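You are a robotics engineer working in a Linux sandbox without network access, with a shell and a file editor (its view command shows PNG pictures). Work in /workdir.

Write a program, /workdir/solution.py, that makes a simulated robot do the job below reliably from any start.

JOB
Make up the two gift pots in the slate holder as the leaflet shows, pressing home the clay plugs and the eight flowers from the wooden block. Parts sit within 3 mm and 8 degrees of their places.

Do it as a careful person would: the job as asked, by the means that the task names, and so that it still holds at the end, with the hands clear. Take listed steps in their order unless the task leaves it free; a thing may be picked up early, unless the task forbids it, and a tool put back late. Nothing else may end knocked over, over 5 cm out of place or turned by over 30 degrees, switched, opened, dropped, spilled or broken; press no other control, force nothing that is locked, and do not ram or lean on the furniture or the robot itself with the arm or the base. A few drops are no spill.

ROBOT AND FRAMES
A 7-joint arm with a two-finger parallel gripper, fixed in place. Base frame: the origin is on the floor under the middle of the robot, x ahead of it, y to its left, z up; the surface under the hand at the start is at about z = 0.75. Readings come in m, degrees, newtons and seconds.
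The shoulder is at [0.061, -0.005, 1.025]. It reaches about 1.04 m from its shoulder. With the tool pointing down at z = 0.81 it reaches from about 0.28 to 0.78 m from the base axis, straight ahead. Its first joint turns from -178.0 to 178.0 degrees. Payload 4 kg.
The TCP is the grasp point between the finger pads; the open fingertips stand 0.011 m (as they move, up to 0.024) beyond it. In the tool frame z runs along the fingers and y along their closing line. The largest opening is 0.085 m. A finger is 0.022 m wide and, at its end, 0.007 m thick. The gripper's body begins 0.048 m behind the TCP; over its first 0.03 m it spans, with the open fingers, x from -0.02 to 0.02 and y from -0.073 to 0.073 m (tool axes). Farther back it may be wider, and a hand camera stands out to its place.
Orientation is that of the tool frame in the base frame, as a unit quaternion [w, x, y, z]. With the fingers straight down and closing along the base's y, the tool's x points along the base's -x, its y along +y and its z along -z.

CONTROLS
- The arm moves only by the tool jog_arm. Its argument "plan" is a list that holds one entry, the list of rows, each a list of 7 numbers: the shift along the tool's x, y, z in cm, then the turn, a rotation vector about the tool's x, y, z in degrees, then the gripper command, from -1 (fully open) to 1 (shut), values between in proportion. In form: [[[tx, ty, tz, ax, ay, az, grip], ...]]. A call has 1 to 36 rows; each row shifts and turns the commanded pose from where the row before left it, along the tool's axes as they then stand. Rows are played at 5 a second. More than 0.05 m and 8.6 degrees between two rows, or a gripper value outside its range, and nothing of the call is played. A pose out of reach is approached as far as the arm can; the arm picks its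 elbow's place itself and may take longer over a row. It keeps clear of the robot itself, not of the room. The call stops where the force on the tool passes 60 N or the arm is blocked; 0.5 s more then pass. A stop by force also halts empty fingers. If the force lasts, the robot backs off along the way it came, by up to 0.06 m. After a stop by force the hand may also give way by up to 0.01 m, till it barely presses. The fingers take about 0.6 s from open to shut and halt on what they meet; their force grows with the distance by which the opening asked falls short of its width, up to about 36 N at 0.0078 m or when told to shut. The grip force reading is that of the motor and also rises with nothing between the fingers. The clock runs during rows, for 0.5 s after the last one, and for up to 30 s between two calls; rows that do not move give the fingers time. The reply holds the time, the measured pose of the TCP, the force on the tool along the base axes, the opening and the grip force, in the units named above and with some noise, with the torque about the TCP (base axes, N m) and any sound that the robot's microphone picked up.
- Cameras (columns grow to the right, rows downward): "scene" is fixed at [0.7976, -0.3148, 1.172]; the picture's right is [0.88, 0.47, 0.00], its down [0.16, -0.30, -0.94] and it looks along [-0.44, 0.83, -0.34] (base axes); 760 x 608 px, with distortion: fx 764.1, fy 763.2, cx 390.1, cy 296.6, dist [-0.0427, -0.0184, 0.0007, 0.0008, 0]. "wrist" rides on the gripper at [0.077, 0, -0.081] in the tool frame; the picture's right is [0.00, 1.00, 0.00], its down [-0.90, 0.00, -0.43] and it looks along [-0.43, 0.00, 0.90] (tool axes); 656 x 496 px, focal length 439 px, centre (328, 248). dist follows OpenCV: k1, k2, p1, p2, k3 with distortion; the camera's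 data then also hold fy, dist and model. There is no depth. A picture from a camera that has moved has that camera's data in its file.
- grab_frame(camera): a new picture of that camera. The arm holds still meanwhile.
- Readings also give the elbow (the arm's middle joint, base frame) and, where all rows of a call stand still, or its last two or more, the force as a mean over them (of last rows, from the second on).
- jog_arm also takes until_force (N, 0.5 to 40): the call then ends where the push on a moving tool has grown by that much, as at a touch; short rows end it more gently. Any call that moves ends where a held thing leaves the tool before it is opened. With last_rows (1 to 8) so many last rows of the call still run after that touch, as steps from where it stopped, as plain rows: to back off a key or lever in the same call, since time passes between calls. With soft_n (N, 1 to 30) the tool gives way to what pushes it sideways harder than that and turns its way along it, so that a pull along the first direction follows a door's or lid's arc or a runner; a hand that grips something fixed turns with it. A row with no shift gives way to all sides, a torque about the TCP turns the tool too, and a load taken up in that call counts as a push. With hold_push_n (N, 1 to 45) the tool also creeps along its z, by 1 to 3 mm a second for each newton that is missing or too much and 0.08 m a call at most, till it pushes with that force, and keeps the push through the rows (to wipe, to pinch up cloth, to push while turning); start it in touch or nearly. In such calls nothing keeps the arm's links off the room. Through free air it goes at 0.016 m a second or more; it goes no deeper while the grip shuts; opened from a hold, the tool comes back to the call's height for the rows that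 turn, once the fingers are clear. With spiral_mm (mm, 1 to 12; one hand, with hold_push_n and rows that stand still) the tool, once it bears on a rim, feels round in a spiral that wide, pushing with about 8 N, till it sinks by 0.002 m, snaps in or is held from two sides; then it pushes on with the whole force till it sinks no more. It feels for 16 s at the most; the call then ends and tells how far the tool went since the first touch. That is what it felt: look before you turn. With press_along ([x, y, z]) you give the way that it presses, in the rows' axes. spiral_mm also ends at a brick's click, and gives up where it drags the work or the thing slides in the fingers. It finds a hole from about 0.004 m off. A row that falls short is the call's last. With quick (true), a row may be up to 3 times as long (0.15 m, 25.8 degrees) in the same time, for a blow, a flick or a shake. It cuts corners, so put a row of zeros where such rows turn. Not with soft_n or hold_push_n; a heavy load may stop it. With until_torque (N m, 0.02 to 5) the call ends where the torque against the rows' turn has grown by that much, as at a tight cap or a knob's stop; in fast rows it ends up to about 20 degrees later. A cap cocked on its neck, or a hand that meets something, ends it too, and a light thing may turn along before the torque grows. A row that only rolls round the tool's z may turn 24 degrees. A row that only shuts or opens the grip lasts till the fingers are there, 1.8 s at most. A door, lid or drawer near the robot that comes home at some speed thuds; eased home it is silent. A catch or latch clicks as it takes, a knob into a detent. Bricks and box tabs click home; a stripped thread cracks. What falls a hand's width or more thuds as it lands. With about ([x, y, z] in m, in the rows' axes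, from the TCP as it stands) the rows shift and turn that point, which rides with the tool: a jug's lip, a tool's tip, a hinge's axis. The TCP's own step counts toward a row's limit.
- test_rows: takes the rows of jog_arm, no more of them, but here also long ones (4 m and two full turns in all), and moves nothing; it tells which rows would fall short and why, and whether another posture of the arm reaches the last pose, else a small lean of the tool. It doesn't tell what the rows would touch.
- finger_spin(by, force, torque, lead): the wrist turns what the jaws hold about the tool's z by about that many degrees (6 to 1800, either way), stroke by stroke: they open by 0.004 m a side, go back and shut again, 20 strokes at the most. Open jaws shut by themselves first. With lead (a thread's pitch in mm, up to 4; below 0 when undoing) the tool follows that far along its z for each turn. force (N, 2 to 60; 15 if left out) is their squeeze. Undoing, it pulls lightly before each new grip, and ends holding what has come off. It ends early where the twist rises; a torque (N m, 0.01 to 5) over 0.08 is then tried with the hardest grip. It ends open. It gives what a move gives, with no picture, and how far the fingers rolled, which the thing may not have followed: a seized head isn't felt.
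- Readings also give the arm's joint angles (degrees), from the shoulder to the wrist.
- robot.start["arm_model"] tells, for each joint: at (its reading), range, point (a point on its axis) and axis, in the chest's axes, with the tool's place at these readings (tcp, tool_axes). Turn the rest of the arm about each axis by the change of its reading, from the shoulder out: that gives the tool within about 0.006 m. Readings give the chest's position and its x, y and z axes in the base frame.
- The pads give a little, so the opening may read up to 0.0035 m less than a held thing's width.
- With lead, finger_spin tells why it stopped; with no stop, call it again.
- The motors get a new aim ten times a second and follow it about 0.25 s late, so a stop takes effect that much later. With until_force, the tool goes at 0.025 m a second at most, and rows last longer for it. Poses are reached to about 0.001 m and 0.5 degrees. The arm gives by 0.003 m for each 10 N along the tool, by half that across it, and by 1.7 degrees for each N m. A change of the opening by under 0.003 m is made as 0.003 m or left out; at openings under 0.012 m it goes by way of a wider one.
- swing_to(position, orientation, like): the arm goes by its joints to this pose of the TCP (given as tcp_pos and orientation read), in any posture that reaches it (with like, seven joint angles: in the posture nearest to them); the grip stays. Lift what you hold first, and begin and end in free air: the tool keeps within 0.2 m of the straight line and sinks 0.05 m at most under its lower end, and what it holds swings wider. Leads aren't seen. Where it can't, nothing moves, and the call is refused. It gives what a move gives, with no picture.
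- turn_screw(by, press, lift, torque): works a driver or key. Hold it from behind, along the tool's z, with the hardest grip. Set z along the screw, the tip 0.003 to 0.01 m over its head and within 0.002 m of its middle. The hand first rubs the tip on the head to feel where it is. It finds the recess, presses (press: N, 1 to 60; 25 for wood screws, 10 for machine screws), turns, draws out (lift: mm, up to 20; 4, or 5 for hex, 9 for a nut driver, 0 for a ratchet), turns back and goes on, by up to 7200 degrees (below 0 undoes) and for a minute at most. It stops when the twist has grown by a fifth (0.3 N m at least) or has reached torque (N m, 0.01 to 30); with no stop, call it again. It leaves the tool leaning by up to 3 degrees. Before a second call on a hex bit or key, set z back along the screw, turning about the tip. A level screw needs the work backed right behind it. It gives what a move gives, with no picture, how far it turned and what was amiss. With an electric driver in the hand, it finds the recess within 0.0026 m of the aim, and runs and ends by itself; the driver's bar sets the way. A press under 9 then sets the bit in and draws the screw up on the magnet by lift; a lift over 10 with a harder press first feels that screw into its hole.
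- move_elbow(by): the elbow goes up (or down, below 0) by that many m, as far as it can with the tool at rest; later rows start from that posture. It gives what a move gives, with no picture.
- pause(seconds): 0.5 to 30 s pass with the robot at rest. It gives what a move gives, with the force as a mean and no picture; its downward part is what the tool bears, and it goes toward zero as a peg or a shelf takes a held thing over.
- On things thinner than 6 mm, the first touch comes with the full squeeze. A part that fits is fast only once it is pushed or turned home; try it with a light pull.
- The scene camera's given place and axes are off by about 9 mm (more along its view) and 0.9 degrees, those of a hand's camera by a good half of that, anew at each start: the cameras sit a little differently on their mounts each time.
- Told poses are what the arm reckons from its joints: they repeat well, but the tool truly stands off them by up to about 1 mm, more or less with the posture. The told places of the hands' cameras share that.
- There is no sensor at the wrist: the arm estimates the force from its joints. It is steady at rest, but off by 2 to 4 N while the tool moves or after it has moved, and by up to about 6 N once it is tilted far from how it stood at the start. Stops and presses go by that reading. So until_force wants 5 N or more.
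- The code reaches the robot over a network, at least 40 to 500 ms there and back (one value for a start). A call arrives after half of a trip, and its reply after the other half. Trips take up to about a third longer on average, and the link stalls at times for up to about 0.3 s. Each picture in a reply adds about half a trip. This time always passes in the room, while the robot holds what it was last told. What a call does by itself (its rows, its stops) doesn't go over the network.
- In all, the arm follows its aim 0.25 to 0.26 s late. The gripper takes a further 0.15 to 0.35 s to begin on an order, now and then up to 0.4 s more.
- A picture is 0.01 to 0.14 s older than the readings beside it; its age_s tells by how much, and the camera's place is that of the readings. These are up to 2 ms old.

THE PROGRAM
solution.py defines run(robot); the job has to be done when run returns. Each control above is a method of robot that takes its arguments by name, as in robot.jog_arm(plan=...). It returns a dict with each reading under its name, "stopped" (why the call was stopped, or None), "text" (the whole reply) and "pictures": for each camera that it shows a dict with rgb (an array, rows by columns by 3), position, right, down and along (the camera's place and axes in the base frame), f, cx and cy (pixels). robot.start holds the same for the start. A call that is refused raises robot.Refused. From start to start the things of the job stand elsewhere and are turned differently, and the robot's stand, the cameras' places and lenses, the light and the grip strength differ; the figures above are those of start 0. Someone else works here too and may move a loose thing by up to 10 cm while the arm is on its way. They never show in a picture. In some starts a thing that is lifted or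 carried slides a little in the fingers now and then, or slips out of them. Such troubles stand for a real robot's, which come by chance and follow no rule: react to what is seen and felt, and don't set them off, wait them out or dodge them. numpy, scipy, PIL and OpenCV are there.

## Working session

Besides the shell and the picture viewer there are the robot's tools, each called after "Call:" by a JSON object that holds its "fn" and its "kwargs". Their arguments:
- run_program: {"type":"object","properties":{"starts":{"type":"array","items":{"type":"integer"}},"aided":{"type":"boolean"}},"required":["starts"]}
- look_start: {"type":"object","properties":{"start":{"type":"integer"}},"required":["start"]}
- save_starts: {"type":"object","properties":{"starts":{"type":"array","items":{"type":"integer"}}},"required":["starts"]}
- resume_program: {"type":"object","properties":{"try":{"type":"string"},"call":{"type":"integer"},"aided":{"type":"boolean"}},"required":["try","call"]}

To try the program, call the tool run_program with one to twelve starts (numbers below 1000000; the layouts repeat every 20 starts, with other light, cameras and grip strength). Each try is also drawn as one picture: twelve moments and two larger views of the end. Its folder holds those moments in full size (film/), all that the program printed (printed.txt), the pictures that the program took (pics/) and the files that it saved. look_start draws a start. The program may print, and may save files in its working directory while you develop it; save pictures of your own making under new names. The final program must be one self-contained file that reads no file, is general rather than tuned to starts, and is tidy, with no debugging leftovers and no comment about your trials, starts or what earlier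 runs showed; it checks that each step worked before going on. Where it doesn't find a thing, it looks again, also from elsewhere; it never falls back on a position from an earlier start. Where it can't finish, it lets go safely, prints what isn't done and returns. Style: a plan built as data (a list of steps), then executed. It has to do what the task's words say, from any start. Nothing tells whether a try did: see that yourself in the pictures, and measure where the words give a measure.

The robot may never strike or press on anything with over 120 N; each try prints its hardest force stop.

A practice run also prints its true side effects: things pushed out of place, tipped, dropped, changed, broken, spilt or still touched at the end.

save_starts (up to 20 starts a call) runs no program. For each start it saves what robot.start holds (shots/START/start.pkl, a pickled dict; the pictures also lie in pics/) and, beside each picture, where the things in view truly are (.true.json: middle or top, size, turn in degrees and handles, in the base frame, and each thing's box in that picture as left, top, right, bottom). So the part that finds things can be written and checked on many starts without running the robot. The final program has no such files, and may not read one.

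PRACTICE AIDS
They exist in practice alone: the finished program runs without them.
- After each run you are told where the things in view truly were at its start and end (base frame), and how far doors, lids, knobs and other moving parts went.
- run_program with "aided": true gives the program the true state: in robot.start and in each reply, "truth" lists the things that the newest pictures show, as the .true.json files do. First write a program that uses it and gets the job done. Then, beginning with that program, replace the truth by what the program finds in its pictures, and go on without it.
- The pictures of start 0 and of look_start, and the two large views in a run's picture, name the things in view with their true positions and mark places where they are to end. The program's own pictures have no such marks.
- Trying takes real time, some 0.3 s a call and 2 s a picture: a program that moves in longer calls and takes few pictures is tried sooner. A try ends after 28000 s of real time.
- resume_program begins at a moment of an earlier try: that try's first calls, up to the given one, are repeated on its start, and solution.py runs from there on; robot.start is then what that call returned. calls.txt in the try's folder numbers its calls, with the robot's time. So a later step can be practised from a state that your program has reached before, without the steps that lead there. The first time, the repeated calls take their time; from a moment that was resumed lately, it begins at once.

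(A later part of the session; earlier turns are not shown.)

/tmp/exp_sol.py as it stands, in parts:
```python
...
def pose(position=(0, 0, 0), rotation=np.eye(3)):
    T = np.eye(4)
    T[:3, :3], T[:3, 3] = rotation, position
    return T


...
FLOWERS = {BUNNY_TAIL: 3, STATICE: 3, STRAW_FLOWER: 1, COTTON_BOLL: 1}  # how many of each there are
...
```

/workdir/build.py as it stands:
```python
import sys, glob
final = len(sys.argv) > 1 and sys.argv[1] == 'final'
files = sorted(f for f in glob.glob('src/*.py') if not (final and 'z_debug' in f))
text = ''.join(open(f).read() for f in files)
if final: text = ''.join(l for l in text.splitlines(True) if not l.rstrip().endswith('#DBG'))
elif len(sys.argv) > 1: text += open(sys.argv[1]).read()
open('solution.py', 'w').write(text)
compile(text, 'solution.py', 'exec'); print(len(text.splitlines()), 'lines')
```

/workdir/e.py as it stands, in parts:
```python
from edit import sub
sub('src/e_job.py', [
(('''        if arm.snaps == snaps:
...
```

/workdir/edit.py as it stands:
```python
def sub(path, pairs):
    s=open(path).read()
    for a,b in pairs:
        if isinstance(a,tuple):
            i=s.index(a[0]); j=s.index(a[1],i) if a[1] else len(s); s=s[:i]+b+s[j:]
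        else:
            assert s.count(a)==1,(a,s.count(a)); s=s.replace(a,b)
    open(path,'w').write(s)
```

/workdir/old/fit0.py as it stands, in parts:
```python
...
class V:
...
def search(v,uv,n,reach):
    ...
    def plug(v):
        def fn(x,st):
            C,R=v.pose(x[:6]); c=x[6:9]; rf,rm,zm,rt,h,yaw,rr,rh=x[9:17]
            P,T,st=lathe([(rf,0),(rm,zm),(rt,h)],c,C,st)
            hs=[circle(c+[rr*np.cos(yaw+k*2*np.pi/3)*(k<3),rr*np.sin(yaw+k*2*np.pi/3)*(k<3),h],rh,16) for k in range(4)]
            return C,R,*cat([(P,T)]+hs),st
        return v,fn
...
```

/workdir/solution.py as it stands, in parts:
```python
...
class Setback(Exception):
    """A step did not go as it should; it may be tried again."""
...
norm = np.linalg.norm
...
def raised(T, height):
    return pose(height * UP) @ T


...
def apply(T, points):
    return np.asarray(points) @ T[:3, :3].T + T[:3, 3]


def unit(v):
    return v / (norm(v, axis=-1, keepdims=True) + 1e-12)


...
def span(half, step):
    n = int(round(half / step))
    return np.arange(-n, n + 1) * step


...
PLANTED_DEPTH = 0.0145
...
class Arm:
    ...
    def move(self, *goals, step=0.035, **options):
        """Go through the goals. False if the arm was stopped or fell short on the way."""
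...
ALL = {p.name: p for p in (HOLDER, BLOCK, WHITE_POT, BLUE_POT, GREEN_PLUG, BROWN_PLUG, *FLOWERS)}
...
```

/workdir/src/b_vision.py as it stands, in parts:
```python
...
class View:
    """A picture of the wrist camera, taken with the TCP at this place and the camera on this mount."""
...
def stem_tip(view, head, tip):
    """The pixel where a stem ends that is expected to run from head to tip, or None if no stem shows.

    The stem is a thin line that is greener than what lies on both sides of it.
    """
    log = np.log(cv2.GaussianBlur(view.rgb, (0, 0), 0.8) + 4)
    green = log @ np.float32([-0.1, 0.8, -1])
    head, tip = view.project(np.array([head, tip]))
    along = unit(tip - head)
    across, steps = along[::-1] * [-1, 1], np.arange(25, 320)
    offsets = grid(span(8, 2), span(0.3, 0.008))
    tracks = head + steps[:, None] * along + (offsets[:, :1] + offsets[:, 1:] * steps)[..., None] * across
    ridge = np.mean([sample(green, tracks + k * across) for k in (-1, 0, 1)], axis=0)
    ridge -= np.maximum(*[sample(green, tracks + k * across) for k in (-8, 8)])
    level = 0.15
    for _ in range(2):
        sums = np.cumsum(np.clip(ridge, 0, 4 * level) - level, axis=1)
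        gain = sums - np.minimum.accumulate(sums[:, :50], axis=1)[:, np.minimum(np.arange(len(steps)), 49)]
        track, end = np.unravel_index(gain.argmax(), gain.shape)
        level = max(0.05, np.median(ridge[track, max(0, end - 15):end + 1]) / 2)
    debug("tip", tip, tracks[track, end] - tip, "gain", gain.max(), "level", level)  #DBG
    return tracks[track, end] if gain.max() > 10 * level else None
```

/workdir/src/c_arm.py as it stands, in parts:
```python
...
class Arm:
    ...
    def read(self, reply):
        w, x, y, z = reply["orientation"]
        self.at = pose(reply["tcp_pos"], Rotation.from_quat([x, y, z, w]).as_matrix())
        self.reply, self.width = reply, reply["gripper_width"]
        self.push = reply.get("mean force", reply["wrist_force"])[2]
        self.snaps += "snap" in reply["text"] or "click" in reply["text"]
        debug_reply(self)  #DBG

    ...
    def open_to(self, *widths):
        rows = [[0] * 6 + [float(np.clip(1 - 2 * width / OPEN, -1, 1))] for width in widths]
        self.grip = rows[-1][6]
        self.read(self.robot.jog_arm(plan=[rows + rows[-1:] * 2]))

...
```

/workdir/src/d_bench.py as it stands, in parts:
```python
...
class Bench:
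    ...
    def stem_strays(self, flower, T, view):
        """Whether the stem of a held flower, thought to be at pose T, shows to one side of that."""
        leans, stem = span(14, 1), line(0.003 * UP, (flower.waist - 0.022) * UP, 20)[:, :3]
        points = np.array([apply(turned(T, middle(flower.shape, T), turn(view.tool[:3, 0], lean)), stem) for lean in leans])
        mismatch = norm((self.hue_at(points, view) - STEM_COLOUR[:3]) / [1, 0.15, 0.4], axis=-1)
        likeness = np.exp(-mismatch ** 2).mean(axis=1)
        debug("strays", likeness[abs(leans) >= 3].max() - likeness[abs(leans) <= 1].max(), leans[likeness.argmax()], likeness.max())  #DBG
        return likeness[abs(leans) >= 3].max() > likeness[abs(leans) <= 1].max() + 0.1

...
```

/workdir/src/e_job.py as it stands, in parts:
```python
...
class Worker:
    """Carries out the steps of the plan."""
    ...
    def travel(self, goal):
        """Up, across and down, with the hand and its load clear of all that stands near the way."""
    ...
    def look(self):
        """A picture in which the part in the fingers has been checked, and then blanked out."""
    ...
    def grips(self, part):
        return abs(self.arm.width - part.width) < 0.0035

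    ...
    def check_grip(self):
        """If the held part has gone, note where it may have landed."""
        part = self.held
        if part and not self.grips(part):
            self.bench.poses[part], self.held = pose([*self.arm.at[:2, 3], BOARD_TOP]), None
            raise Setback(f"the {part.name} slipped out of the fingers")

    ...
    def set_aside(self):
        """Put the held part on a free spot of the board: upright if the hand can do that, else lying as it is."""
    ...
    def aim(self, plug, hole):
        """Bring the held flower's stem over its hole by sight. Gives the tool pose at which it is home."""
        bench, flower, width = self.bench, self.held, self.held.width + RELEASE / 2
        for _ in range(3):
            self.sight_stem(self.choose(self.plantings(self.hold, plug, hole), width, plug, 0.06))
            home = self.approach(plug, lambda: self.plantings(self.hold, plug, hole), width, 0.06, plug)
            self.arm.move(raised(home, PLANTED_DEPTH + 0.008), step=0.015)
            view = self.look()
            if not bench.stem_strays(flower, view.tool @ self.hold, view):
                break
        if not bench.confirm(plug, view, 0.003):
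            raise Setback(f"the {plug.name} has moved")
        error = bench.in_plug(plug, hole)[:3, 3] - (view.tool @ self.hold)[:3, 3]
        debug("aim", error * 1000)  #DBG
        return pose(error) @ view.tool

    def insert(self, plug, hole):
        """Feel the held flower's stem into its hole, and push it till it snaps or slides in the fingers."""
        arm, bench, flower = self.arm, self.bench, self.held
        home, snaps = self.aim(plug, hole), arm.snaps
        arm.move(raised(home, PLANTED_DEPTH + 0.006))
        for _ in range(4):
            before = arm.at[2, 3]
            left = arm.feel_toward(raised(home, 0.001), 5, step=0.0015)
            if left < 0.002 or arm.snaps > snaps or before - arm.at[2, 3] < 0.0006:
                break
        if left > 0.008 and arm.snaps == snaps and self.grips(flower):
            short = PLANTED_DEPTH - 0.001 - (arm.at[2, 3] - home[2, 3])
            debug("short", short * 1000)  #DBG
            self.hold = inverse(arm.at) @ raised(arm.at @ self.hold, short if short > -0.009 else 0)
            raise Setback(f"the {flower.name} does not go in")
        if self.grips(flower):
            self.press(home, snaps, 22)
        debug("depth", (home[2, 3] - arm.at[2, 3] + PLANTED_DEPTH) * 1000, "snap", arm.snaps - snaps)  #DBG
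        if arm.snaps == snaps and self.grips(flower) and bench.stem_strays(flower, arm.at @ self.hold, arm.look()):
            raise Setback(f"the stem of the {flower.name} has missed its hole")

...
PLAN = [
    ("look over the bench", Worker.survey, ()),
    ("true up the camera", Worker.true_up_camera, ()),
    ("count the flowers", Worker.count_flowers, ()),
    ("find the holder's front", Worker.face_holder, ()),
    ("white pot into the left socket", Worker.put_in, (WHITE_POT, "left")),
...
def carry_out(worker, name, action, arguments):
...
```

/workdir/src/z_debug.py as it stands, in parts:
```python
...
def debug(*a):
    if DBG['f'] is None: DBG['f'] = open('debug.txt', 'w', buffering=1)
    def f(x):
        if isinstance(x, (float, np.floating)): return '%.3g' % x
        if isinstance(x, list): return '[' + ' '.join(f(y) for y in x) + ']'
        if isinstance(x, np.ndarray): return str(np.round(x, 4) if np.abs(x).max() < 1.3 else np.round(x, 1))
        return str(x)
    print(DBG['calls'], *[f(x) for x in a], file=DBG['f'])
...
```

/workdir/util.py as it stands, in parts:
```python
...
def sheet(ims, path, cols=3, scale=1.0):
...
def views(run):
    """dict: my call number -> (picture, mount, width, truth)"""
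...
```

```bash
cd /workdir && python3 -c "
from util import *
V=views('045_start133')
sheet([V[n][0]['rgb'] for n in (303,309,315,319,328,332)],'v/a.png',3,0.9)
"
```

```text
(no output)
```

View /workdir/v/a.png

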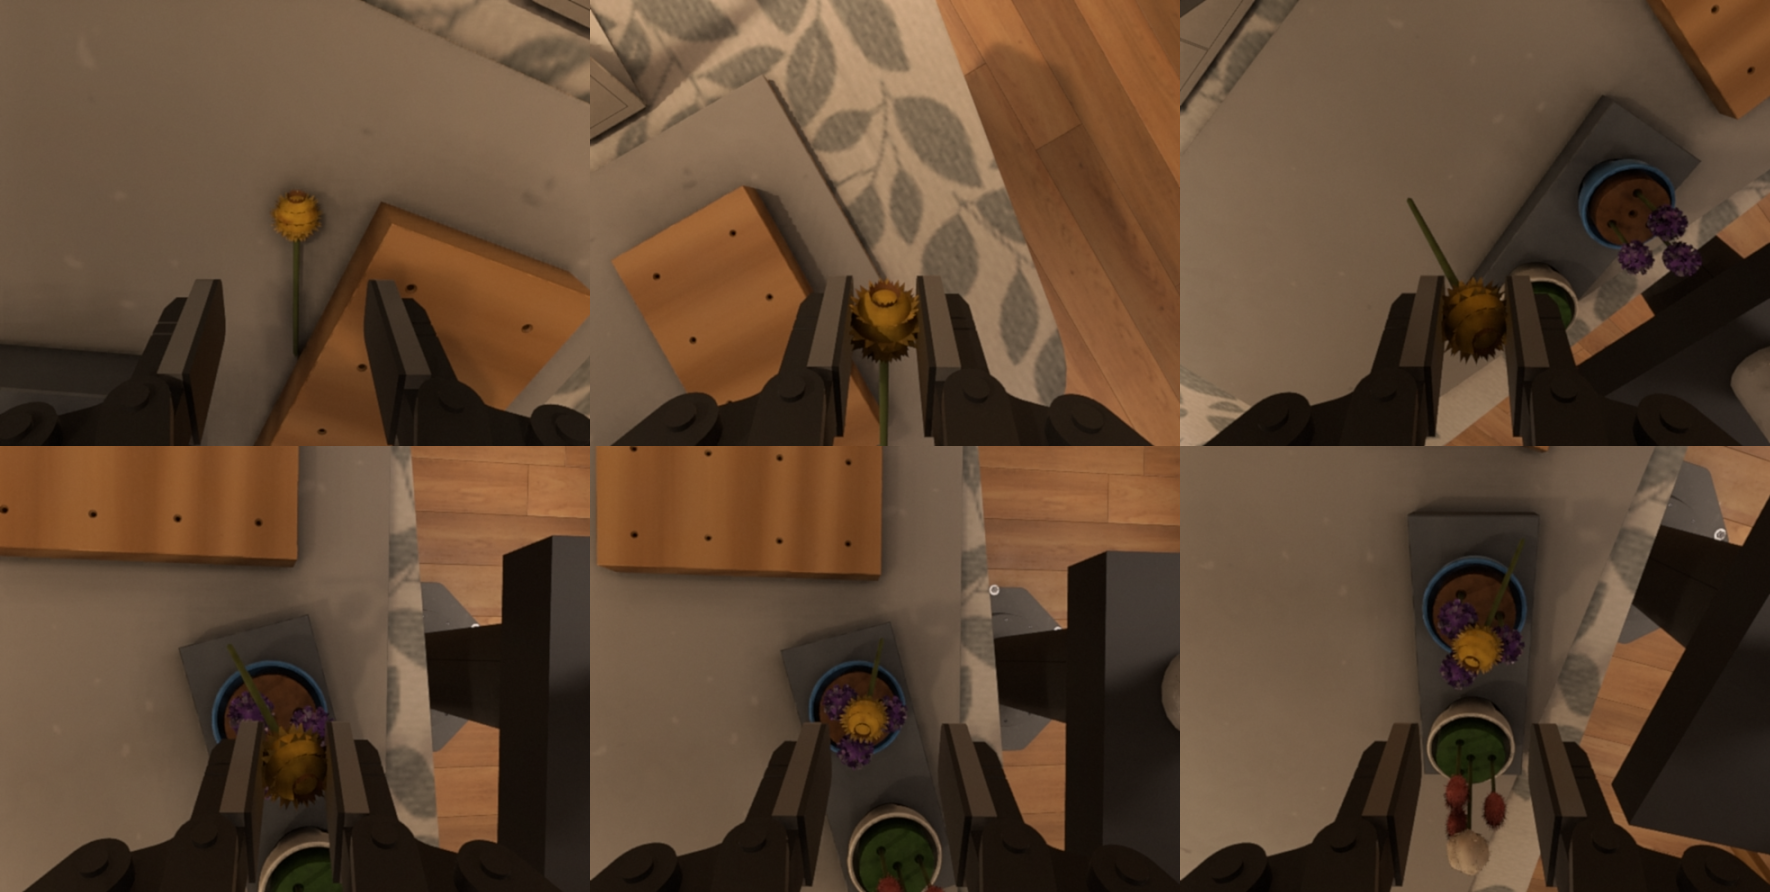

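```bash
cd /workdir && python3 - <<'EOF'
import glob,re,numpy as np
R=[];S=[];D=[]
for f in sorted(glob.glob('runs/03[3-9]_*/debug.txt')+glob.glob('runs/04[1-5]_*/debug.txt')):
    L=open(f).read().split('\n'); push=[]; inins=False
    for l in L:
        m=re.match(r'(\d+) tip \[(.*?)\] \[(.*?)\] gain (\S+) level (\S+)',l)
        if m: R.append((float(m[4])/float(m[5]),float(m[4]),float(m[5]),f[5:18],m[1],m[3]))
        m=re.match(r'(\d+) strays (\S+) (\S+) (\S+)',l)
        if m: S.append((float(m[4]),float(m[2]),m[3],f[5:18],m[1]))
        if ' aim ' in l: push=[]
        m=re.search(r'F \[(\S+) (\S+) (\S+)\]',l)
        if m: push.append(float(m[3]))
        m=re.match(r'(\d+) depth (\S+) snap (\d)',l)
        if m: D.append((int(m[3]),max(push),float(m[2]),f[5:18],m[1],np.round(push,0).tolist()))
R.sort(); print(len(R)); [print(r) for r in R[:14]]; print(np.percentile([r[0] for r in R],[5,25,50,95]))
S.sort(); print(len(S)); [print(r) for r in S[:12]]; print(np.percentile([r[0] for r in S],[5,25,50,95]))
print(len(D), sum(d[0]>0 for d in D)); [print(d) for d in sorted(D) if d[0]==0]
EOF
```

```text
211
(15.535055350553504, 4.21, 0.271, '045_start133/', '315', '-24.1  88. ')
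(16.38586956521739, 6.03, 0.368, '045_start140/', '272', ' 2.  -1.2')
(17.058823529411764, 2.03, 0.119, '036_start101/', '423', '0.2 8.4')
(19.152542372881356, 2.26, 0.118, '036_start101/', '467', '1.1 5.9')
(27.416666666666668, 3.29, 0.12, '036_start101/', '379', '-7.  -5.1')
(29.057591623036647, 11.1, 0.382, '045_start140/', '301', ' 0.5649 -0.9643')
(29.27631578947368, 2.67, 0.0912, '036_start101/', '287', ' -4.5 -46.3')
(30.454545454545457, 13.4, 0.44, '039_start111/', '229', '-3.4 -1.4')
(32.56097560975609, 5.34, 0.164, '036_start101/', '328', ' 3. 95.')
(32.69230769230769, 13.6, 0.416, '039_start115/', '252', '2.6 0.3')
(34.65346534653465, 14.0, 0.404, '045_start140/', '244', ' 1.1499 -0.263 ')
(34.81894150417828, 12.5, 0.359, '039_start113/', '223', ' 0.9512 -0.2085')
(35.89108910891089, 14.5, 0.404, '039_start112/', '258', '-3.5 -0.4')
(38.26923076923077, 19.9, 0.52, '045_start131/', '250', ' 1.4 -1.4')
[ 34.73620343  55.14205682  64.93775934 111.08292823]
213
(0.0075, 0.0074, '-4', '038_start101/', '295')
(0.0634, 0.0373, '3', '045_start140/', '335')
(0.196, -0.141, '0', '045_start133/', '325')
(0.211, -0.16, '1', '045_start133/', '319')
(0.355, -0.255, '1', '045_start134/', '303')
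(0.357, 0.357, '-9', '038_start101/', '253')
(0.377, -0.294, '1', '045_start135/', '335')
(0.383, -0.37, '0', '045_start140/', '276')
(0.4, 0.0719, '-11', '037_start101/', '233')
(0.411, -0.344, '0', '039_start115/', '300')
(0.415, -0.234, '1', '045_start135/', '310')
(0.416, -0.284, '1', '039_start107/', '166')
[0.4156 0.59   0.837  0.9564]
205 198
(0, 1.9, 17.8, '045_start133/', '324', [-0.0, 1.0, 2.0, -0.0, 0.0])
(0, 6.9, 17.4, '045_start140/', '334', [0.0, -0.0, 1.0, -0.0, -0.0, -1.0, 1.0, 1.0, 1.0, 1.0, 1.0, 2.0, 2.0, 2.0, 4.0, 4.0, 6.0, 5.0, 5.0, 5.0, 6.0, 6.0, 6.0, 6.0, 7.0, 7.0])
(0, 8.4, 17.8, '038_start101/', '252', [-1.0, 3.0, 3.0, 4.0, 5.0, 4.0, 6.0, 8.0, 8.0])
(0, 13.5, 18.7, '037_start101/', '178', [0.0, 4.0, 5.0, 6.0, 9.0, 9.0, 11.0, 12.0, 12.0, 14.0])
(0, 13.7, 18.8, '038_start101/', '294', [0.0, 3.0, 4.0, 8.0, 9.0, 9.0, 11.0, 14.0, 14.0, 13.0])
(0, 15.3, 17.6, '038_start101/', '201', [2.0, 5.0, 5.0, 7.0, 8.0, 10.0, 12.0, 14.0, 15.0, 15.0, 15.0])
(0, 17.4, 19.5, '037_start101/', '232', [1.0, 2.0, 4.0, 6.0, 6.0, 9.0, 10.0, 12.0, 14.0, 17.0, 17.0, 17.0, 17.0])
```

```bash
cd /workdir && python3 - <<'EOF'
from edit import sub
sub('src/b_vision.py', [("span(0.3, 0.008)", "span(0.72, 0.008)"), ("if gain.max() > 10 * level", "if gain.max() > 16 * level")])
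sub('src/e_job.py', [
('''        arm.move(raised(home, PLANTED_DEPTH + 0.006))
        for _ in range(4):''', '''        arm.move(raised(home, PLANTED_DEPTH + 0.006))
        idle = arm.push
        for _ in range(4):'''),
('''        if arm.snaps == snaps and self.grips(flower) and bench.stem_strays(flower, arm.at @ self.hold, arm.look()):
            raise Setback(f"the stem of the {flower.name} has missed its hole")''',
'''        if arm.snaps == snaps and self.grips(flower):
            if arm.push < idle + 3 or bench.stem_strays(flower, arm.at @ self.hold, arm.look()):
                raise Setback(f"the stem of the {flower.name} has missed its hole")'''),
('''            self.arm.move(raised(home, PLANTED_DEPTH + 0.008), step=0.015)
''', '''            if not self.arm.move(raised(home, PLANTED_DEPTH + 0.008), step=0.015):
                raise Setback(f"the arm does not get over the {plug.name}")
'''),
])
sub('src/d_bench.py', [("leans, stem = span(14, 1),", "leans, stem = span(25, 1),")])
EOF
python3 build.py; cat > t_tip2.py <<'EOF'
import glob,re,sys
from solution import *
import solution
from util import views
out=[]
solution.debug=lambda *a: out.append(a)
n=0
for run in sorted(glob.glob('runs/036_*')+glob.glob('runs/039_*')+glob.glob('runs/045_*')):
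    L=open(run+'/debug.txt').read().split('\n'); V=views(run[5:])
    for i,l in enumerate(L):
        m=re.match(r'(\d+) tip \[(.*?)\] \[(.*?)\] gain (\S+) level (\S+)',l)
        if not m: continue
        h=re.match(r'\d+ hold (.*?) \[(.*?)\] change .* mine \[(.*?)\]',L[i-1])
        if not h: continue
        part=ALL[h[1]]; foot=np.array(h[2].split(),float)/1000; mid=np.array(h[3].split(),float)/1000
        p,mount,w,_=V[int(m[1])]
        v=View(p,p['tcp'],mount)
        tip=apply(v.tool,foot); head=apply(v.tool,foot+unit(mid-foot)*part.waist)
        px=stem_tip(v,head,tip); old=np.array(m[2].split(),float)+np.array(m[3].split(),float)
        n+=1
        if px is None or norm(px-old)>1.5: print(run,m[1],part.name,old,px,out[-1][4]/out[-1][6])
print(n)
EOF
python3 t_tip2.py
```

```text
1554 lines
count differs 109 110
runs/036_start101 287 statice sprig [323.4 202.8] [320.4284 284.8766] 56.96228
runs/036_start101 328 statice sprig [326.4 297.7] [372.9398 257.1395] 38.938454
runs/036_start101 379 statice sprig [319.4 292.7] [377.9998 259.5402] 25.649027
runs/036_start101 423 statice sprig [319.6 301.1] [377.8273 257.8347] 17.407566
runs/036_start101 467 statice sprig [320.8 307.1] None 11.363952
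runs/045_start133 116 bunny tail [326.9 247.7] [328.274  248.6691] 52.317875
runs/045_start133 315 straw flower [304.  306.5] [253.9065 220.5454] 98.182495
171
```

Call:
{"fn": "run_program", "kwargs": {"starts": [133,138,140], "aided": true}}

```text
start 133: the program ran to its end; ended at 605 s after 325 calls; force stops 0; side effects: none; picture: runs/050_start133/film.png
truly, at the start (base frame, m): slate pot holder middle [0.382, 0.053, 0.774], turned -75.0 degrees; white gift pot middle [0.457, 0.391, 0.786], turned 165.0 degrees; blue gift pot middle [0.32, 0.383, 0.786], turned -167.0 degrees; green clay plug middle [0.477, 0.252, 0.788], turned 180.0 degrees; wired bunny tail middle [0.4, -0.117, 0.801], turned -90.0 degrees; wired bunny tail middle [0.45, -0.178, 0.801], turned -90.0 degrees; wired bunny tail middle [0.5, -0.118, 0.801], turned -90.0 degrees; wired cotton boll middle [0.548, -0.178, 0.815], turned -90.0 degrees; brown clay plug middle [0.597, 0.164, 0.788], turned 132.0 degrees; wired statice sprig middle [0.4, -0.177, 0.798], turned -90.0 degrees; wired statice sprig middle [0.45, -0.118, 0.798], turned -90.0 degrees; wired statice sprig middle [0.5, -0.178, 0.798], turned -90.0 degrees; wired straw flower middle [0.549, -0.118, 0.814], turned -90.0 degrees; grey project board middle [0.476, 0.102, 0.754], turned -90.0 degrees
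truly, at the end (base frame, m): slate pot holder middle [0.382, 0.053, 0.774], turned -75.0 degrees; white gift pot middle [0.37, 0.103, 0.796], turned 137.0 degrees; blue gift pot middle [0.395, 0.003, 0.796], turned 135.0 degrees; green clay plug middle [0.37, 0.103, 0.802], turned 167.0 degrees; wired bunny tail middle [0.381, 0.093, 0.854], turned 46.0 degrees; wired bunny tail middle [0.355, 0.099, 0.854], turned -57.0 degrees; wired bunny tail middle [0.373, 0.117, 0.854], turned -26.0 degrees; wired cotton boll middle [0.37, 0.103, 0.869], turned -58.0 degrees; brown clay plug middle [0.395, 0.003, 0.802], turned 168.0 degrees; wired statice sprig middle [0.381, -0.002, 0.851], turned -77.0 degrees; wired statice sprig middle [0.399, 0.018, 0.851], turned 15.0 degrees; wired statice sprig middle [0.406, -0.007, 0.851], turned -71.0 degrees; wired straw flower middle [0.395, 0.003, 0.868], turned -70.0 degrees; grey project board middle [0.476, 0.102, 0.754], turned -90.0 degrees; flower block middle [0.475, -0.147, 0.771], turned -90.0 degrees
green plug into the white pot: the fingers did not get the green plug
Both gift pots are made up.

start 138: the program ran to its end; ended at 672 s after 332 calls; force stops 0; side effects: none; picture: runs/050_start138/film.png
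truly, at the start (base frame, m): slate pot holder middle [0.237, 0.515, 0.774], turned -122.0 degrees; white gift pot middle [0.006, 0.483, 0.786], turned -145.0 degrees; blue gift pot middle [0.165, 0.667, 0.786], turned -50.0 degrees; green clay plug middle [0.398, 0.526, 0.788], turned -104.0 degrees; wired bunny tail middle [0.39, 0.243, 0.801], turned -41.0 degrees; wired bunny tail middle [0.468, 0.241, 0.801], turned -41.0 degrees; wired bunny tail middle [0.456, 0.318, 0.801], turned -41.0 degrees; wired cotton boll middle [0.532, 0.316, 0.815], turned -41.0 degrees; brown clay plug middle [0.248, 0.372, 0.788], turned 17.0 degrees; wired statice sprig middle [0.435, 0.204, 0.798], turned -41.0 degrees; wired statice sprig middle [0.423, 0.281, 0.798], turned -41.0 degrees; wired statice sprig middle [0.501, 0.279, 0.798], turned -41.0 degrees; wired straw flower middle [0.487, 0.356, 0.814], turned -41.0 degrees; grey project board middle [0.273, 0.444, 0.754], turned -41.0 degrees
truly, at the end (base frame, m): slate pot holder middle [0.237, 0.516, 0.774], turned -122.0 degrees; white gift pot middle [0.264, 0.56, 0.796], turned -164.0 degrees; blue gift pot middle [0.211, 0.472, 0.796], turned -53.0 degrees; green clay plug middle [0.264, 0.56, 0.802], turned -124.0 degrees; wired bunny tail middle [0.278, 0.567, 0.854], turned -84.0 degrees; wired bunny tail middle [0.263, 0.545, 0.854], turned 1.0 degrees; wired bunny tail middle [0.252, 0.568, 0.854], turned 32.0 degrees; wired cotton boll middle [0.264, 0.56, 0.869], turned 15.0 degrees; brown clay plug middle [0.211, 0.472, 0.802], turned -3.0 degrees; wired statice sprig middle [0.198, 0.48, 0.851], turned 49.0 degrees; wired statice sprig middle [0.224, 0.479, 0.851], turned -83.0 degrees; wired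 statice sprig middle [0.21, 0.457, 0.851], turned 15.0 degrees; wired straw flower middle [0.211, 0.472, 0.868], turned -12.0 degrees; grey project board middle [0.273, 0.444, 0.754], turned -41.0 degrees; gift pot pair leaflet middle [0.505, 0.647, 0.883], turned -45.0 degrees; flower block middle [0.461, 0.28, 0.771], turned -41.0 degrees
Both gift pots are made up.

start 140: the program ran to its end; ended at 655 s after 378 calls; force stops 0; side effects: none; picture: runs/050_start140/film.png
truly, at the start (base frame, m): slate pot holder middle [0.554, 0.44, 0.774], turned -6.0 degrees; white gift pot middle [0.122, 0.634, 0.776], turned -173.0 degrees; blue gift pot middle [0.254, 0.657, 0.786], turned 122.0 degrees; green clay plug middle [0.288, 0.454, 0.788], turned -130.0 degrees; wired bunny tail middle [0.569, 0.208, 0.801], turned -44.0 degrees; wired bunny tail middle [0.647, 0.203, 0.801], turned -44.0 degrees; wired bunny tail middle [0.638, 0.281, 0.801], turned -44.0 degrees; wired cotton boll middle [0.715, 0.275, 0.815], turned -43.0 degrees; brown clay plug middle [0.305, 0.754, 0.788], turned 83.0 degrees; wired statice sprig middle [0.613, 0.167, 0.798], turned -44.0 degrees; wired statice sprig middle [0.603, 0.244, 0.798], turned -44.0 degrees; wired statice sprig middle [0.681, 0.239, 0.798], turned -44.0 degrees; wired straw flower middle [0.671, 0.316, 0.814], turned -44.0 degrees
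truly, at the end (base frame, m): slate pot holder middle [0.554, 0.44, 0.774], turned -6.0 degrees; white gift pot middle [0.503, 0.447, 0.796], turned 62.0 degrees; blue gift pot middle [0.607, 0.434, 0.796], turned 87.0 degrees; green clay plug middle [0.503, 0.447, 0.802], turned -126.0 degrees; wired bunny tail middle [0.517, 0.453, 0.854], turned -110.0 degrees; wired bunny tail middle [0.502, 0.432, 0.854], turned -22.0 degrees; wired bunny tail middle [0.491, 0.456, 0.854], turned 42.0 degrees; wired cotton boll middle [0.503, 0.447, 0.869], turned -21.0 degrees; brown clay plug middle [0.607, 0.434, 0.802], turned -6.0 degrees; wired statice sprig middle [0.621, 0.44, 0.851], turned -68.0 degrees; wired statice sprig middle [0.605, 0.419, 0.851], turned 23.0 degrees; wired statice sprig middle [0.595, 0.443, 0.851], turned -24.0 degrees; wired straw flower middle [0.607, 0.434, 0.868], turned -36.0 degrees; grey project board middle [0.461, 0.414, 0.754], turned -44.0 degrees; gift pot pair leaflet middle [0.682, 0.612, 0.883], turned -45.0 degrees; flower block middle [0.642, 0.242, 0.771], turned -43.0 degrees
Both gift pots are made up.
```

```bash
cd /workdir && python3 end_check.py 050; grep -n swing_to runs/050_start140/calls.txt; grep -E "^(4[4-9]|5[0-3]) +jog" runs/050_start140/debug.txt | cut -c1-150; grep -B14 -A12 "SETBACK" runs/050_start133/debug.txt | cut -c1-180
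```

```text
050_start133 whi 1.5 | blu 0.5 | gre 1.5 +2° | bro 0.5 +3° | bun 1.0 | bun 1.9 | bun 0.9 | sta 0.9 | sta 0.8 | sta 0.8 | cot 1.5 | str 0.5
050_start138 whi 0.6 | blu 1.6 | gre 0.6 -2° | bro 1.6 -1° | bun 0.2 | bun 1.0 | bun 0.2 | sta 1.3 | sta 1.1 | sta 1.3 | cot 0.6 | str 1.6
050_start140 whi 1.7 | blu 1.4 | gre 1.7 +0° | bro 1.4 +0° | bun 2.0 | bun 1.8 | bun 1.9 | sta 1.1 | sta 1.7 | sta 1.5 | cot 1.7 | str 1.4
3:3 11.2 s swing_to
6:6 16.7 s swing_to
48:48 146.9 s swing_to
44   jog 126 [173.1 518.7 878.2] F [0.7 3.8 -1.1] w 75.3 g 0.1 J [ 15 138 -31 -59 -10]
45   jog 128 [173.1 518.7 878.2] F [0.7 3.8 -1.1] w 85.3 g 0.1 J [ 15 138 -31 -59 -10]
46   jog 134 [177.8 524.  881.2] F [1 -2.1 -1.1] w 84.9 g 0.1 J [ -75   80 -121  -82  122]
47   jog 135 [177.9 524.1 902.2] F [0.8 -1.3 0.2] w 84.9 g 0.1 J [ -76   78 -122  -84  123]
48   jog 147 [177.  524.6 930.4] F [2.4 -3.1 0.2] w 84.9 g 0 J [ 21  78 -14  68  -7]
49   jog 149 [177.1 524.7 881.1] F [2 -1.5 0.9] w 85.3 g 0 J [ 20  82 -14  61  -6]
51   jog 150 [176.4 523.9 860.4] F [-0.2 -0.2 1.8] w 85.3 g 0 J [ 19  83 -15  58  -6]
52   jog 153 [177.2 523.7 811. ] F [0.2 -1.1 1.4] w 84.9 g 0.1 J [ 18  86 -16  51  -5]
53   jog 156 [176.7 523.9 811.4] F [-0.1 -1 1.6] w 62.9 g 27.4 J [ 18  86 -16  51  -5]
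47   jog 122 [395.4   3.3 890.3] F [0.6 -0.6 -0.6] w 74.9 g 0 J [ 28 121 -12  45  13]
48   direct 0.933 searched 0.933
48 fit blue pot [0.3958 0.0032 0.795 ] yaw -59.6 tilt 0.0 score 0.933 err [-0.2 0.2 -1] -12.6 0
48 sits blue pot [0.7 0.3 1.8] 0
48 ===== green plug into the white pot
49   jog 124 [395.3   3.3 890.1] F [0.5 -0.7 -0.7] w 70.7 g 0 J [ 28 121 -12  45  13]
49 choose [0.4796 0.252  0.8213] roll -0.981 lean 0.000115 gap 0.0629 cost 0.00986
50   jog 128 [478.9 252.2 891.1] F [-0.6 -0.5 -0.2] w 70.7 g 0.1 J [ 16  92 -11  57   8]
51   direct 0.168 searched 0.81
51 fit green plug [0.4769 0.2522 0.7865] yaw 60.3 tilt 0.1 score 0.81 err [-0.1 0.2 -1.5] 0.265 0
52   jog 130 [477.3 252.7 874. ] F [-0.1 1.6 1.2] w 70.7 g 0.1 J [ 16  93 -11  54   9]
53   jog 133 [477.8 252.8 825.4] F [0.6 0.6 2.2] w 70.7 g 0 J [ 14  96 -12  47   9]
53 centre 0.0532
54   jog 136 [477.8 252.9 825.3] F [0.6 0.6 2.3] w 0 g 25.1 J [ 14  96 -12  47   9]
54 SETBACK the fingers did not get the green plug
55   jog 138 [477.8 252.9 825.3] F [0.7 0.6 2.3] w 19.9 g 0.2 J [ 14  96 -12  47   9]
56   jog 140 [477.2 251.9 950.2] F [0.5 0.9 -2.9] w 19.9 g 0 J [18 87 -9 66  7]
56 ===== green plug into the white pot
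57   jog 142 [477.1 251.9 949.9] F [0.5 0.9 -2.9] w 71.7 g 0.1 J [18 87 -9 66  7]
57 choose [0.4769 0.2523 0.8246] roll -1.17 lean 0.000115 gap 0.0662 cost 0.00666
58   jog 144 [477.6 252.6 894.8] F [0.7 0 1.1] w 71.7 g 0 J [ 16  92 -10  57   8]
59   direct 0 searched 0
59 fit green plug [0.4775 0.2503 0.7866] yaw 58.3 tilt 0.1 score 0 err [-13.5 -51.7 -1.4] -7.72 0
59 choose [0.4461 0.2344 1.053 ] roll -1.27 lean 25 gap 0.226 cost 0.00816
60   jog 148 [ 445.3  234.9 1052.7] F [0.6 -0.2 -0.3] w 71.7 g 0.1 J [ 17 108   0  44  -1]
61 find green plug [0.904 0.899 0.898]
61 choose [0.4917 0.3018 0.8242] roll -4.96 lean 0.000115 gap 0.0658 cost 0.0424
```

```bash
cd /workdir && grep -l "slipped" runs/*/printed.txt | while read f; do d=$(dirname $f); if ! grep -q "PRACTICE" $d/debug.txt 2>/dev/null; then echo "$d: $(grep slipped $f | tr '\n' ';')"; grep -h -B3 "left the tool" $d/debug.txt 2>/dev/null | grep jog | cut -c1-60,120-250; fi; done; ls -d runs/* | wc -l
```

```text
runs/020_start80: bunny tail into the green plug, back right: the bunny tail slipped out of the fingers;clear the hand: the bunny tail slipped out of the fingers;
193   jog 411 [536.  320.9 993.8] F [-1.7 -2.1 2] w 6.8 g 0 g left the tool; the commanded pose is
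267   jog 583 [ 524.4  423.1 1133.2] F [0 0.2 1] w 12.4 g 23
268   jog 587 [336.1 508.9 973.6] F [1.6 -1.9 0.2] w 5.6 g 0 thing left the tool; the commanded pose is
runs/025_start82: bunny tail into the green plug, back right: the bunny tail slipped out of the fingers;
182   jog 355 [281.2 485.7 998. ] F [-3.3 -2 1.2] w 7.9 g 0.ing left the tool; the commanded pose is now the measured one
runs/044_start122: green plug into the white pot: the green plug slipped out of the fingers;
55   jog 127 [105.4 674.8 825.5] F [0.6 0.4 -1] w 48.8 g 41.
56   jog 128 [105.5 674.8 845.6] F [1.2 0.6 -1.3] w 48.8 g 4
57   jog 131 [323.6 600.7 921.6] F [-0.7 -0.5 -1] w 18.7 g 2 the tool; the commanded pose is now the measured one
runs/045_start133: straw flower into the brown plug, middle: the straw flower slipped out of the fingers;
291   jog 549 [ 521.2   12.4 1003.8] F [-0.3 0.9 -0.1] w 15  thing left the tool; the commanded pose is now the measured one
134
```

```bash
cd /workdir && cp -r src old/src9 && cat > hook_drop2.py <<'EOF'

_sight = Worker.sight_stem; _dropped = set(); _rng = None; _step = [0]
def _sight_drop(self, near):
    if _step[0] not in _dropped:
        _dropped.add(_step[0])
        s = _rng.uniform(0.1, 1.0)
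        p = (1 - s) * self.arm.at[:3, 3] + s * near[:3, 3] + _rng.normal(0, 0.025, 3)
        self.travel(pose([*p[:2], 1.0], self.arm.at[:3, :3]))
        debug('PRACTICE DROP at', p)
        self.arm.open_to(0.04); self.arm.open_to(0.006)
        self.check_grip()
    return _sight(self, near)
Worker.sight_stem = _sight_drop
TRIES = 4
def run(robot):
    global _rng
    _rng = np.random.default_rng(int(abs(robot.start['tcp_pos'][0]) * 1e4) + int(robot.start['pictures']['wrist']['f'] * 100))
    worker = Worker(robot); bad = []
    for i, step in enumerate(PLAN[:-2]):
        _step[0] = i
        if not carry_out(worker, *step):
            bad.append(step[0])
            if i < 10: break
            FLOWERS[step[2][0]] -= 1
            if worker.held: worker.set_aside()
            worker.bench.poses.pop(step[2][0], None)
    carry_out(worker, "clear the hand", Worker.finish, ())
    print("Not done:", bad)
_print = print
def print(*a, **k):
    if 'slipped' not in str(a[0]) or k: _print(*a, **k)
EOF
python3 build.py hook_drop2.py
```

```text
1585 lines
```

Call:
{"fn": "run_program", "kwargs": {"starts": [142,143,144,145], "aided": true}}

```text
start 142: the program ran to its end; ended at 1341 s after 693 calls; force stops 0; side effects: none; picture: runs/051_start142/film.png
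truly, at the start (base frame, m): slate pot holder middle [0.415, 0.547, 0.774], turned -43.0 degrees; white gift pot middle [0.031, 0.554, 0.786], turned -166.0 degrees; blue gift pot middle [0.257, 0.421, 0.786], turned 134.0 degrees; green clay plug middle [0.106, 0.675, 0.788], turned -94.0 degrees; wired bunny tail middle [0.455, 0.242, 0.801], turned -42.0 degrees; wired bunny tail middle [0.534, 0.239, 0.801], turned -42.0 degrees; wired bunny tail middle [0.523, 0.316, 0.801], turned -42.0 degrees; wired cotton boll middle [0.6, 0.312, 0.815], turned -42.0 degrees; brown clay plug middle [0.182, 0.569, 0.788], turned 80.0 degrees; wired statice sprig middle [0.5, 0.202, 0.798], turned -42.0 degrees; wired statice sprig middle [0.489, 0.279, 0.798], turned -42.0 degrees; wired statice sprig middle [0.567, 0.276, 0.798], turned -42.0 degrees; wired straw flower middle [0.555, 0.352, 0.814], turned -42.0 degrees; flower block middle [0.528, 0.277, 0.771], turned -42.0 degrees
truly, at the end (base frame, m): slate pot holder middle [0.4, 0.54, 0.774], turned -50.0 degrees; white gift pot middle [0.366, 0.581, 0.796], turned 142.0 degrees; blue gift pot middle [0.432, 0.501, 0.796], turned 114.0 degrees; green clay plug middle [0.366, 0.581, 0.802], turned -51.0 degrees; wired bunny tail middle [0.39, 0.467, 0.763], turned -154.0 degrees; wired bunny tail middle [0.547, 0.481, 0.763], turned 36.0 degrees; wired bunny tail middle [0.506, 0.396, 0.763], turned -86.0 degrees; wired cotton boll middle [0.549, 0.485, 0.764], turned -112.0 degrees; brown clay plug middle [0.432, 0.501, 0.802], turned 70.0 degrees; wired statice sprig middle [0.472, 0.459, 0.789], turned 14.0 degrees; wired statice sprig middle [0.417, 0.36, 0.764], turned -98.0 degrees; wired statice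 sprig middle [0.344, 0.378, 0.764], turned -46.0 degrees; wired straw flower middle [0.49, 0.596, 0.756], turned -144.0 degrees; grey project board middle [0.342, 0.445, 0.754], turned -42.0 degrees; gift pot pair leaflet middle [0.614, 0.623, 0.883], turned -43.0 degrees; flower block middle [0.542, 0.284, 0.771], turned -53.0 degrees
green plug into the white pot: the fingers did not get the green plug
bunny tail into the green plug, front: something is in the way to the bunny tail
bunny tail into the green plug, front: something is in the way to the bunny tail
bunny tail into the green plug, front: something is in the way to the bunny tail
bunny tail into the green plug, back left: something is in the way to the bunny tail
bunny tail into the green plug, back left: something is in the way to the bunny tail
bunny tail into the green plug, back left: something is in the way to the bunny tail
bunny tail into the green plug, back right: something is in the way to the bunny tail
bunny tail into the green plug, back right: something is in the way to the bunny tail
bunny tail into the green plug, back right: something is in the way to the bunny tail
statice into the brown plug, front: the statice sprig does not stay in sight
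statice into the brown plug, front: something is in the way to the statice sprig
statice into the brown plug, front: something is in the way to the statice sprig
statice into the brown plug, back left: the statice sprig does not stay in sight
statice into the brown plug, back left: something is in the way to the statice sprig
statice into the brown plug, back left: the statice sprig does not stay in sight
statice into the brown plug, back right: something is in the way to the statice sprig
statice into the brown plug, back right: something is in the way to the statice sprig
statice into the brown plug, back right: the stem of the statice sprig has missed its hole
cotton boll into the green plug, middle: something is in the way to the cotton boll
cotton boll into the green plug, middle: something is in the way to the cotton boll
cotton boll into the green plug, middle: something is in the way to the cotton boll
straw flower into the brown plug, middle: out of reach
straw flower into the brown plug, middle: out of reach
straw flower into the brown plug, middle: out of reach
Not done: ['bunny tail into the green plug, front', 'bunny tail into the green plug, back left', 'bunny tail into the green plug, back right', 'statice into the brown plug, front', 'statice into the brown plug, back left', 'statice into the brown plug, back right', 'cotton boll into the green plug, middle', 'straw flower into the brown plug, middle']

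start 143: the program ran to its end; ended at 1177 s after 631 calls; force stops 0; side effects: none; picture: runs/051_start143/film.png
truly, at the start (base frame, m): slate pot holder middle [0.365, 0.491, 0.774], turned 106.0 degrees; white gift pot middle [0.162, 0.523, 0.786], turned 64.0 degrees; blue gift pot middle [0.222, 0.702, 0.786], turned 40.0 degrees; green clay plug middle [0.242, 0.806, 0.788], turned -52.0 degrees; wired bunny tail middle [0.493, 0.292, 0.801], turned -44.0 degrees; wired bunny tail middle [0.571, 0.287, 0.801], turned -44.0 degrees; wired bunny tail middle [0.562, 0.364, 0.801], turned -44.0 degrees; wired cotton boll middle [0.638, 0.359, 0.815], turned -44.0 degrees; brown clay plug middle [0.27, 0.612, 0.788], turned -46.0 degrees; wired statice sprig middle [0.537, 0.251, 0.798], turned -44.0 degrees; wired statice sprig middle [0.527, 0.328, 0.798], turned -44.0 degrees; wired statice sprig middle [0.605, 0.323, 0.798], turned -44.0 degrees; wired straw flower middle [0.595, 0.401, 0.814], turned -44.0 degrees; flower block middle [0.566, 0.326, 0.771], turned -44.0 degrees; grey project board middle [0.385, 0.498, 0.754], turned -44.0 degrees
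truly, at the end (base frame, m): slate pot holder middle [0.363, 0.491, 0.774], turned 105.0 degrees; white gift pot middle [0.376, 0.441, 0.796], turned 34.0 degrees; blue gift pot middle [0.349, 0.542, 0.796], turned 21.0 degrees; green clay plug middle [0.376, 0.441, 0.802], turned -136.0 degrees; wired bunny tail middle [0.372, 0.427, 0.854], turned -10.0 degrees; wired bunny tail middle [0.366, 0.452, 0.854], turned -6.0 degrees; wired bunny tail middle [0.539, 0.415, 0.763], turned -56.0 degrees; wired cotton boll middle [0.376, 0.441, 0.869], turned 172.0 degrees; brown clay plug middle [0.349, 0.542, 0.802], turned -18.0 degrees; wired statice sprig middle [0.339, 0.553, 0.851], turned -112.0 degrees; wired statice sprig middle [0.433, 0.546, 0.764], turned -36.0 degrees; wired statice sprig middle [0.36, 0.507, 0.818], turned -42.0 degrees; wired straw flower middle [0.349, 0.542, 0.868], turned -101.0 degrees; grey project board middle [0.385, 0.498, 0.754], turned -44.0 degrees; flower block middle [0.567, 0.325, 0.771], turned -44.0 degrees; gift pot pair leaflet middle [0.611, 0.682, 0.883], turned -45.0 degrees
bunny tail into the green plug, back left: something is in the way to the bunny tail
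bunny tail into the green plug, back left: something is in the way to the bunny tail
bunny tail into the green plug, back left: something is in the way to the bunny tail
statice into the brown plug, front: the statice sprig is not to be seen
statice into the brown plug, front: the statice sprig is not to be seen
statice into the brown plug, front: the statice sprig is not to be seen
statice into the brown plug, back right: the statice sprig does not stay in sight
statice into the brown plug, back right: the statice sprig does not stay in sight
statice into the brown plug, back right: the statice sprig does not stay in sight
cotton boll into the green plug, middle: something is in the way to the cotton boll
Not done: ['bunny tail into the green plug, back left', 'statice into the brown plug, front', 'statice into the brown plug, back right']

start 144: the program ran to its end; ended at 1691 s after 754 calls; force stops 0; side effects: none; picture: runs/051_start144/film.png
truly, at the start (base frame, m): slate pot holder middle [0.393, 0.325, 0.774], turned -129.0 degrees; white gift pot middle [0.136, 0.543, 0.786], turned -163.0 degrees; blue gift pot middle [0.216, 0.345, 0.786], turned -116.0 degrees; green clay plug middle [0.24, 0.605, 0.788], turned -126.0 degrees; wired bunny tail middle [0.454, 0.171, 0.801], turned -44.0 degrees; wired bunny tail middle [0.532, 0.166, 0.801], turned -44.0 degrees; wired bunny tail middle [0.523, 0.243, 0.801], turned -44.0 degrees; wired cotton boll middle [0.6, 0.238, 0.815], turned -44.0 degrees; brown clay plug middle [0.038, 0.446, 0.788], turned -129.0 degrees; wired statice sprig middle [0.498, 0.13, 0.798], turned -44.0 degrees; wired statice sprig middle [0.489, 0.207, 0.798], turned -44.0 degrees; wired statice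 sprig middle [0.567, 0.202, 0.798], turned -44.0 degrees; wired straw flower middle [0.557, 0.279, 0.814], turned -44.0 degrees; flower block middle [0.527, 0.205, 0.771], turned -44.0 degrees
truly, at the end (base frame, m): slate pot holder middle [0.393, 0.325, 0.774], turned -129.0 degrees; white gift pot middle [0.426, 0.364, 0.796], turned 157.0 degrees; blue gift pot middle [0.36, 0.282, 0.796], turned -138.0 degrees; green clay plug middle [0.426, 0.364, 0.802], turned -130.0 degrees; wired bunny tail middle [0.555, 0.334, 0.763], turned -127.0 degrees; wired bunny tail middle [0.452, 0.245, 0.763], turned -99.0 degrees; wired bunny tail middle [0.541, 0.219, 0.788], turned 21.0 degrees; wired cotton boll middle [0.241, 0.32, 0.765], turned -156.0 degrees; brown clay plug middle [0.36, 0.282, 0.802], turned -128.0 degrees; wired statice sprig middle [0.448, 0.231, 0.765], turned 178.0 degrees; wired statice sprig middle [0.374, 0.288, 0.851], turned 116.0 degrees; wired statice sprig middle [0.358, 0.268, 0.851], turned -113.0 degrees; wired straw flower middle [0.36, 0.282, 0.868], turned 61.0 degrees; grey project board middle [0.346, 0.377, 0.754], turned -44.0 degrees; flower block middle [0.53, 0.195, 0.771], turned -42.0 degrees; gift pot pair leaflet middle [0.606, 0.54, 0.883], turned -45.0 degrees
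bunny tail into the green plug, front: the bunny tail does not stay in sight
bunny tail into the green plug, front: the bunny tail does not stay in sight
bunny tail into the green plug, front: the bunny tail does not stay in sight
bunny tail into the green plug, back left: the bunny tail does not stay in sight
bunny tail into the green plug, back left: the bunny tail does not stay in sight
bunny tail into the green plug, back left: the bunny tail does not stay in sight
bunny tail into the green plug, back right: something is in the way to the bunny tail
bunny tail into the green plug, back right: something is in the way to the bunny tail
bunny tail into the green plug, back right: something is in the way to the bunny tail
statice into the brown plug, front: the statice sprig stood askew in its hole
statice into the brown plug, back left: the statice sprig is not to be seen
statice into the brown plug, back left: the statice sprig is not to be seen
statice into the brown plug, back left: the statice sprig is not to be seen
statice into the brown plug, back right: something is in the way to the statice sprig
cotton boll into the green plug, middle: the green plug does not stay in sight
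cotton boll into the green plug, middle: the green plug does not stay in sight
cotton boll into the green plug, middle: the green plug does not stay in sight
Not done: ['bunny tail into the green plug, front', 'bunny tail into the green plug, back left', 'bunny tail into the green plug, back right', 'statice into the brown plug, back left', 'cotton boll into the green plug, middle']

start 145: the program ran to its end; ended at 1510 s after 837 calls; force stops 0; side effects: none; picture: runs/051_start145/film.png
truly, at the start (base frame, m): slate pot holder middle [0.419, 0.043, 0.774], turned -82.0 degrees; white gift pot middle [0.456, 0.404, 0.776], turned 180.0 degrees; blue gift pot middle [0.309, 0.287, 0.786], turned -60.0 degrees; green clay plug middle [0.613, 0.154, 0.788], turned 151.0 degrees; wired bunny tail middle [0.393, -0.202, 0.801], turned -90.0 degrees; wired bunny tail middle [0.443, -0.262, 0.801], turned -90.0 degrees; wired bunny tail middle [0.493, -0.203, 0.801], turned -90.0 degrees; wired cotton boll middle [0.542, -0.262, 0.815], turned -90.0 degrees; brown clay plug middle [0.365, 0.412, 0.772], turned -108.0 degrees; wired statice sprig middle [0.393, -0.262, 0.798], turned -90.0 degrees; wired statice sprig middle [0.443, -0.202, 0.798], turned -90.0 degrees; wired statice sprig middle [0.493, -0.262, 0.798], turned -90.0 degrees; wired straw flower middle [0.542, -0.202, 0.814], turned -90.0 degrees; statice sprig middle [0.591, 0.499, 0.793], turned 180.0 degrees; grey project board middle [0.469, 0.018, 0.754], turned -90.0 degrees
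truly, at the end (base frame, m): slate pot holder middle [0.419, 0.043, 0.774], turned -82.0 degrees; white gift pot middle [0.412, 0.093, 0.796], turned 124.0 degrees; blue gift pot middle [0.426, -0.008, 0.796], turned -112.0 degrees; green clay plug middle [0.412, 0.093, 0.802], turned 156.0 degrees; wired bunny tail middle [0.42, -0.006, 0.835], turned -129.0 degrees; wired bunny tail middle [0.421, 0.081, 0.854], turned -38.0 degrees; wired bunny tail middle [0.397, 0.092, 0.854], turned 133.0 degrees; wired cotton boll middle [0.421, 0.265, 0.765], turned -85.0 degrees; brown clay plug middle [0.426, -0.008, 0.802], turned 158.0 degrees; wired statice sprig middle [0.385, -0.102, 0.764], turned 51.0 degrees; wired statice sprig middle [0.395, -0.073, 0.764], turned 35.0 degrees; wired statice sprig middle [0.498, -0.154, 0.764], turned 87.0 degrees; wired straw flower middle [0.448, -0.065, 0.799], turned -173.0 degrees; grey project board middle [0.469, 0.018, 0.754], turned -90.0 degrees; flower block middle [0.468, -0.232, 0.771], turned -90.0 degrees; gift pot pair leaflet middle [0.765, 0.0, 0.883], turned -90.0 degrees
bunny tail into the green plug, front: the bunny tail stood askew in its hole
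bunny tail into the green plug, back right: the bunny tail is not to be seen
bunny tail into the green plug, back right: the bunny tail does not stay in sight
bunny tail into the green plug, back right: the bunny tail does not stay in sight
statice into the brown plug, front: the statice sprig does not stay in sight
statice into the brown plug, front: the statice sprig does not stay in sight
statice into the brown plug, front: the statice sprig does not stay in sight
statice into the brown plug, back left: something is in the way to the statice sprig
statice into the brown plug, back left: the statice sprig does not stay in sight
statice into the brown plug, back left: the statice sprig does not stay in sight
statice into the brown plug, back right: the statice sprig does not stay in sight
statice into the brown plug, back right: something is in the way to the statice sprig
statice into the brown plug, back right: the statice sprig does not stay in sight
cotton boll into the green plug, middle: the stem of the cotton boll is not to be seen
cotton boll into the green plug, middle: the stem of the cotton boll is not to be seen
cotton boll into the green plug, middle: the stem of the cotton boll is not to be seen
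straw flower into the brown plug, middle: something is in the way to the straw flower
straw flower into the brown plug, middle: the straw flower is not to be seen
straw flower into the brown plug, middle: the straw flower is not to be seen
Not done: ['bunny tail into the green plug, back right', 'statice into the brown plug, front', 'statice into the brown plug, back left', 'statice into the brown plug, back right', 'cotton boll into the green plug, middle', 'straw flower into the brown plug, middle']
```

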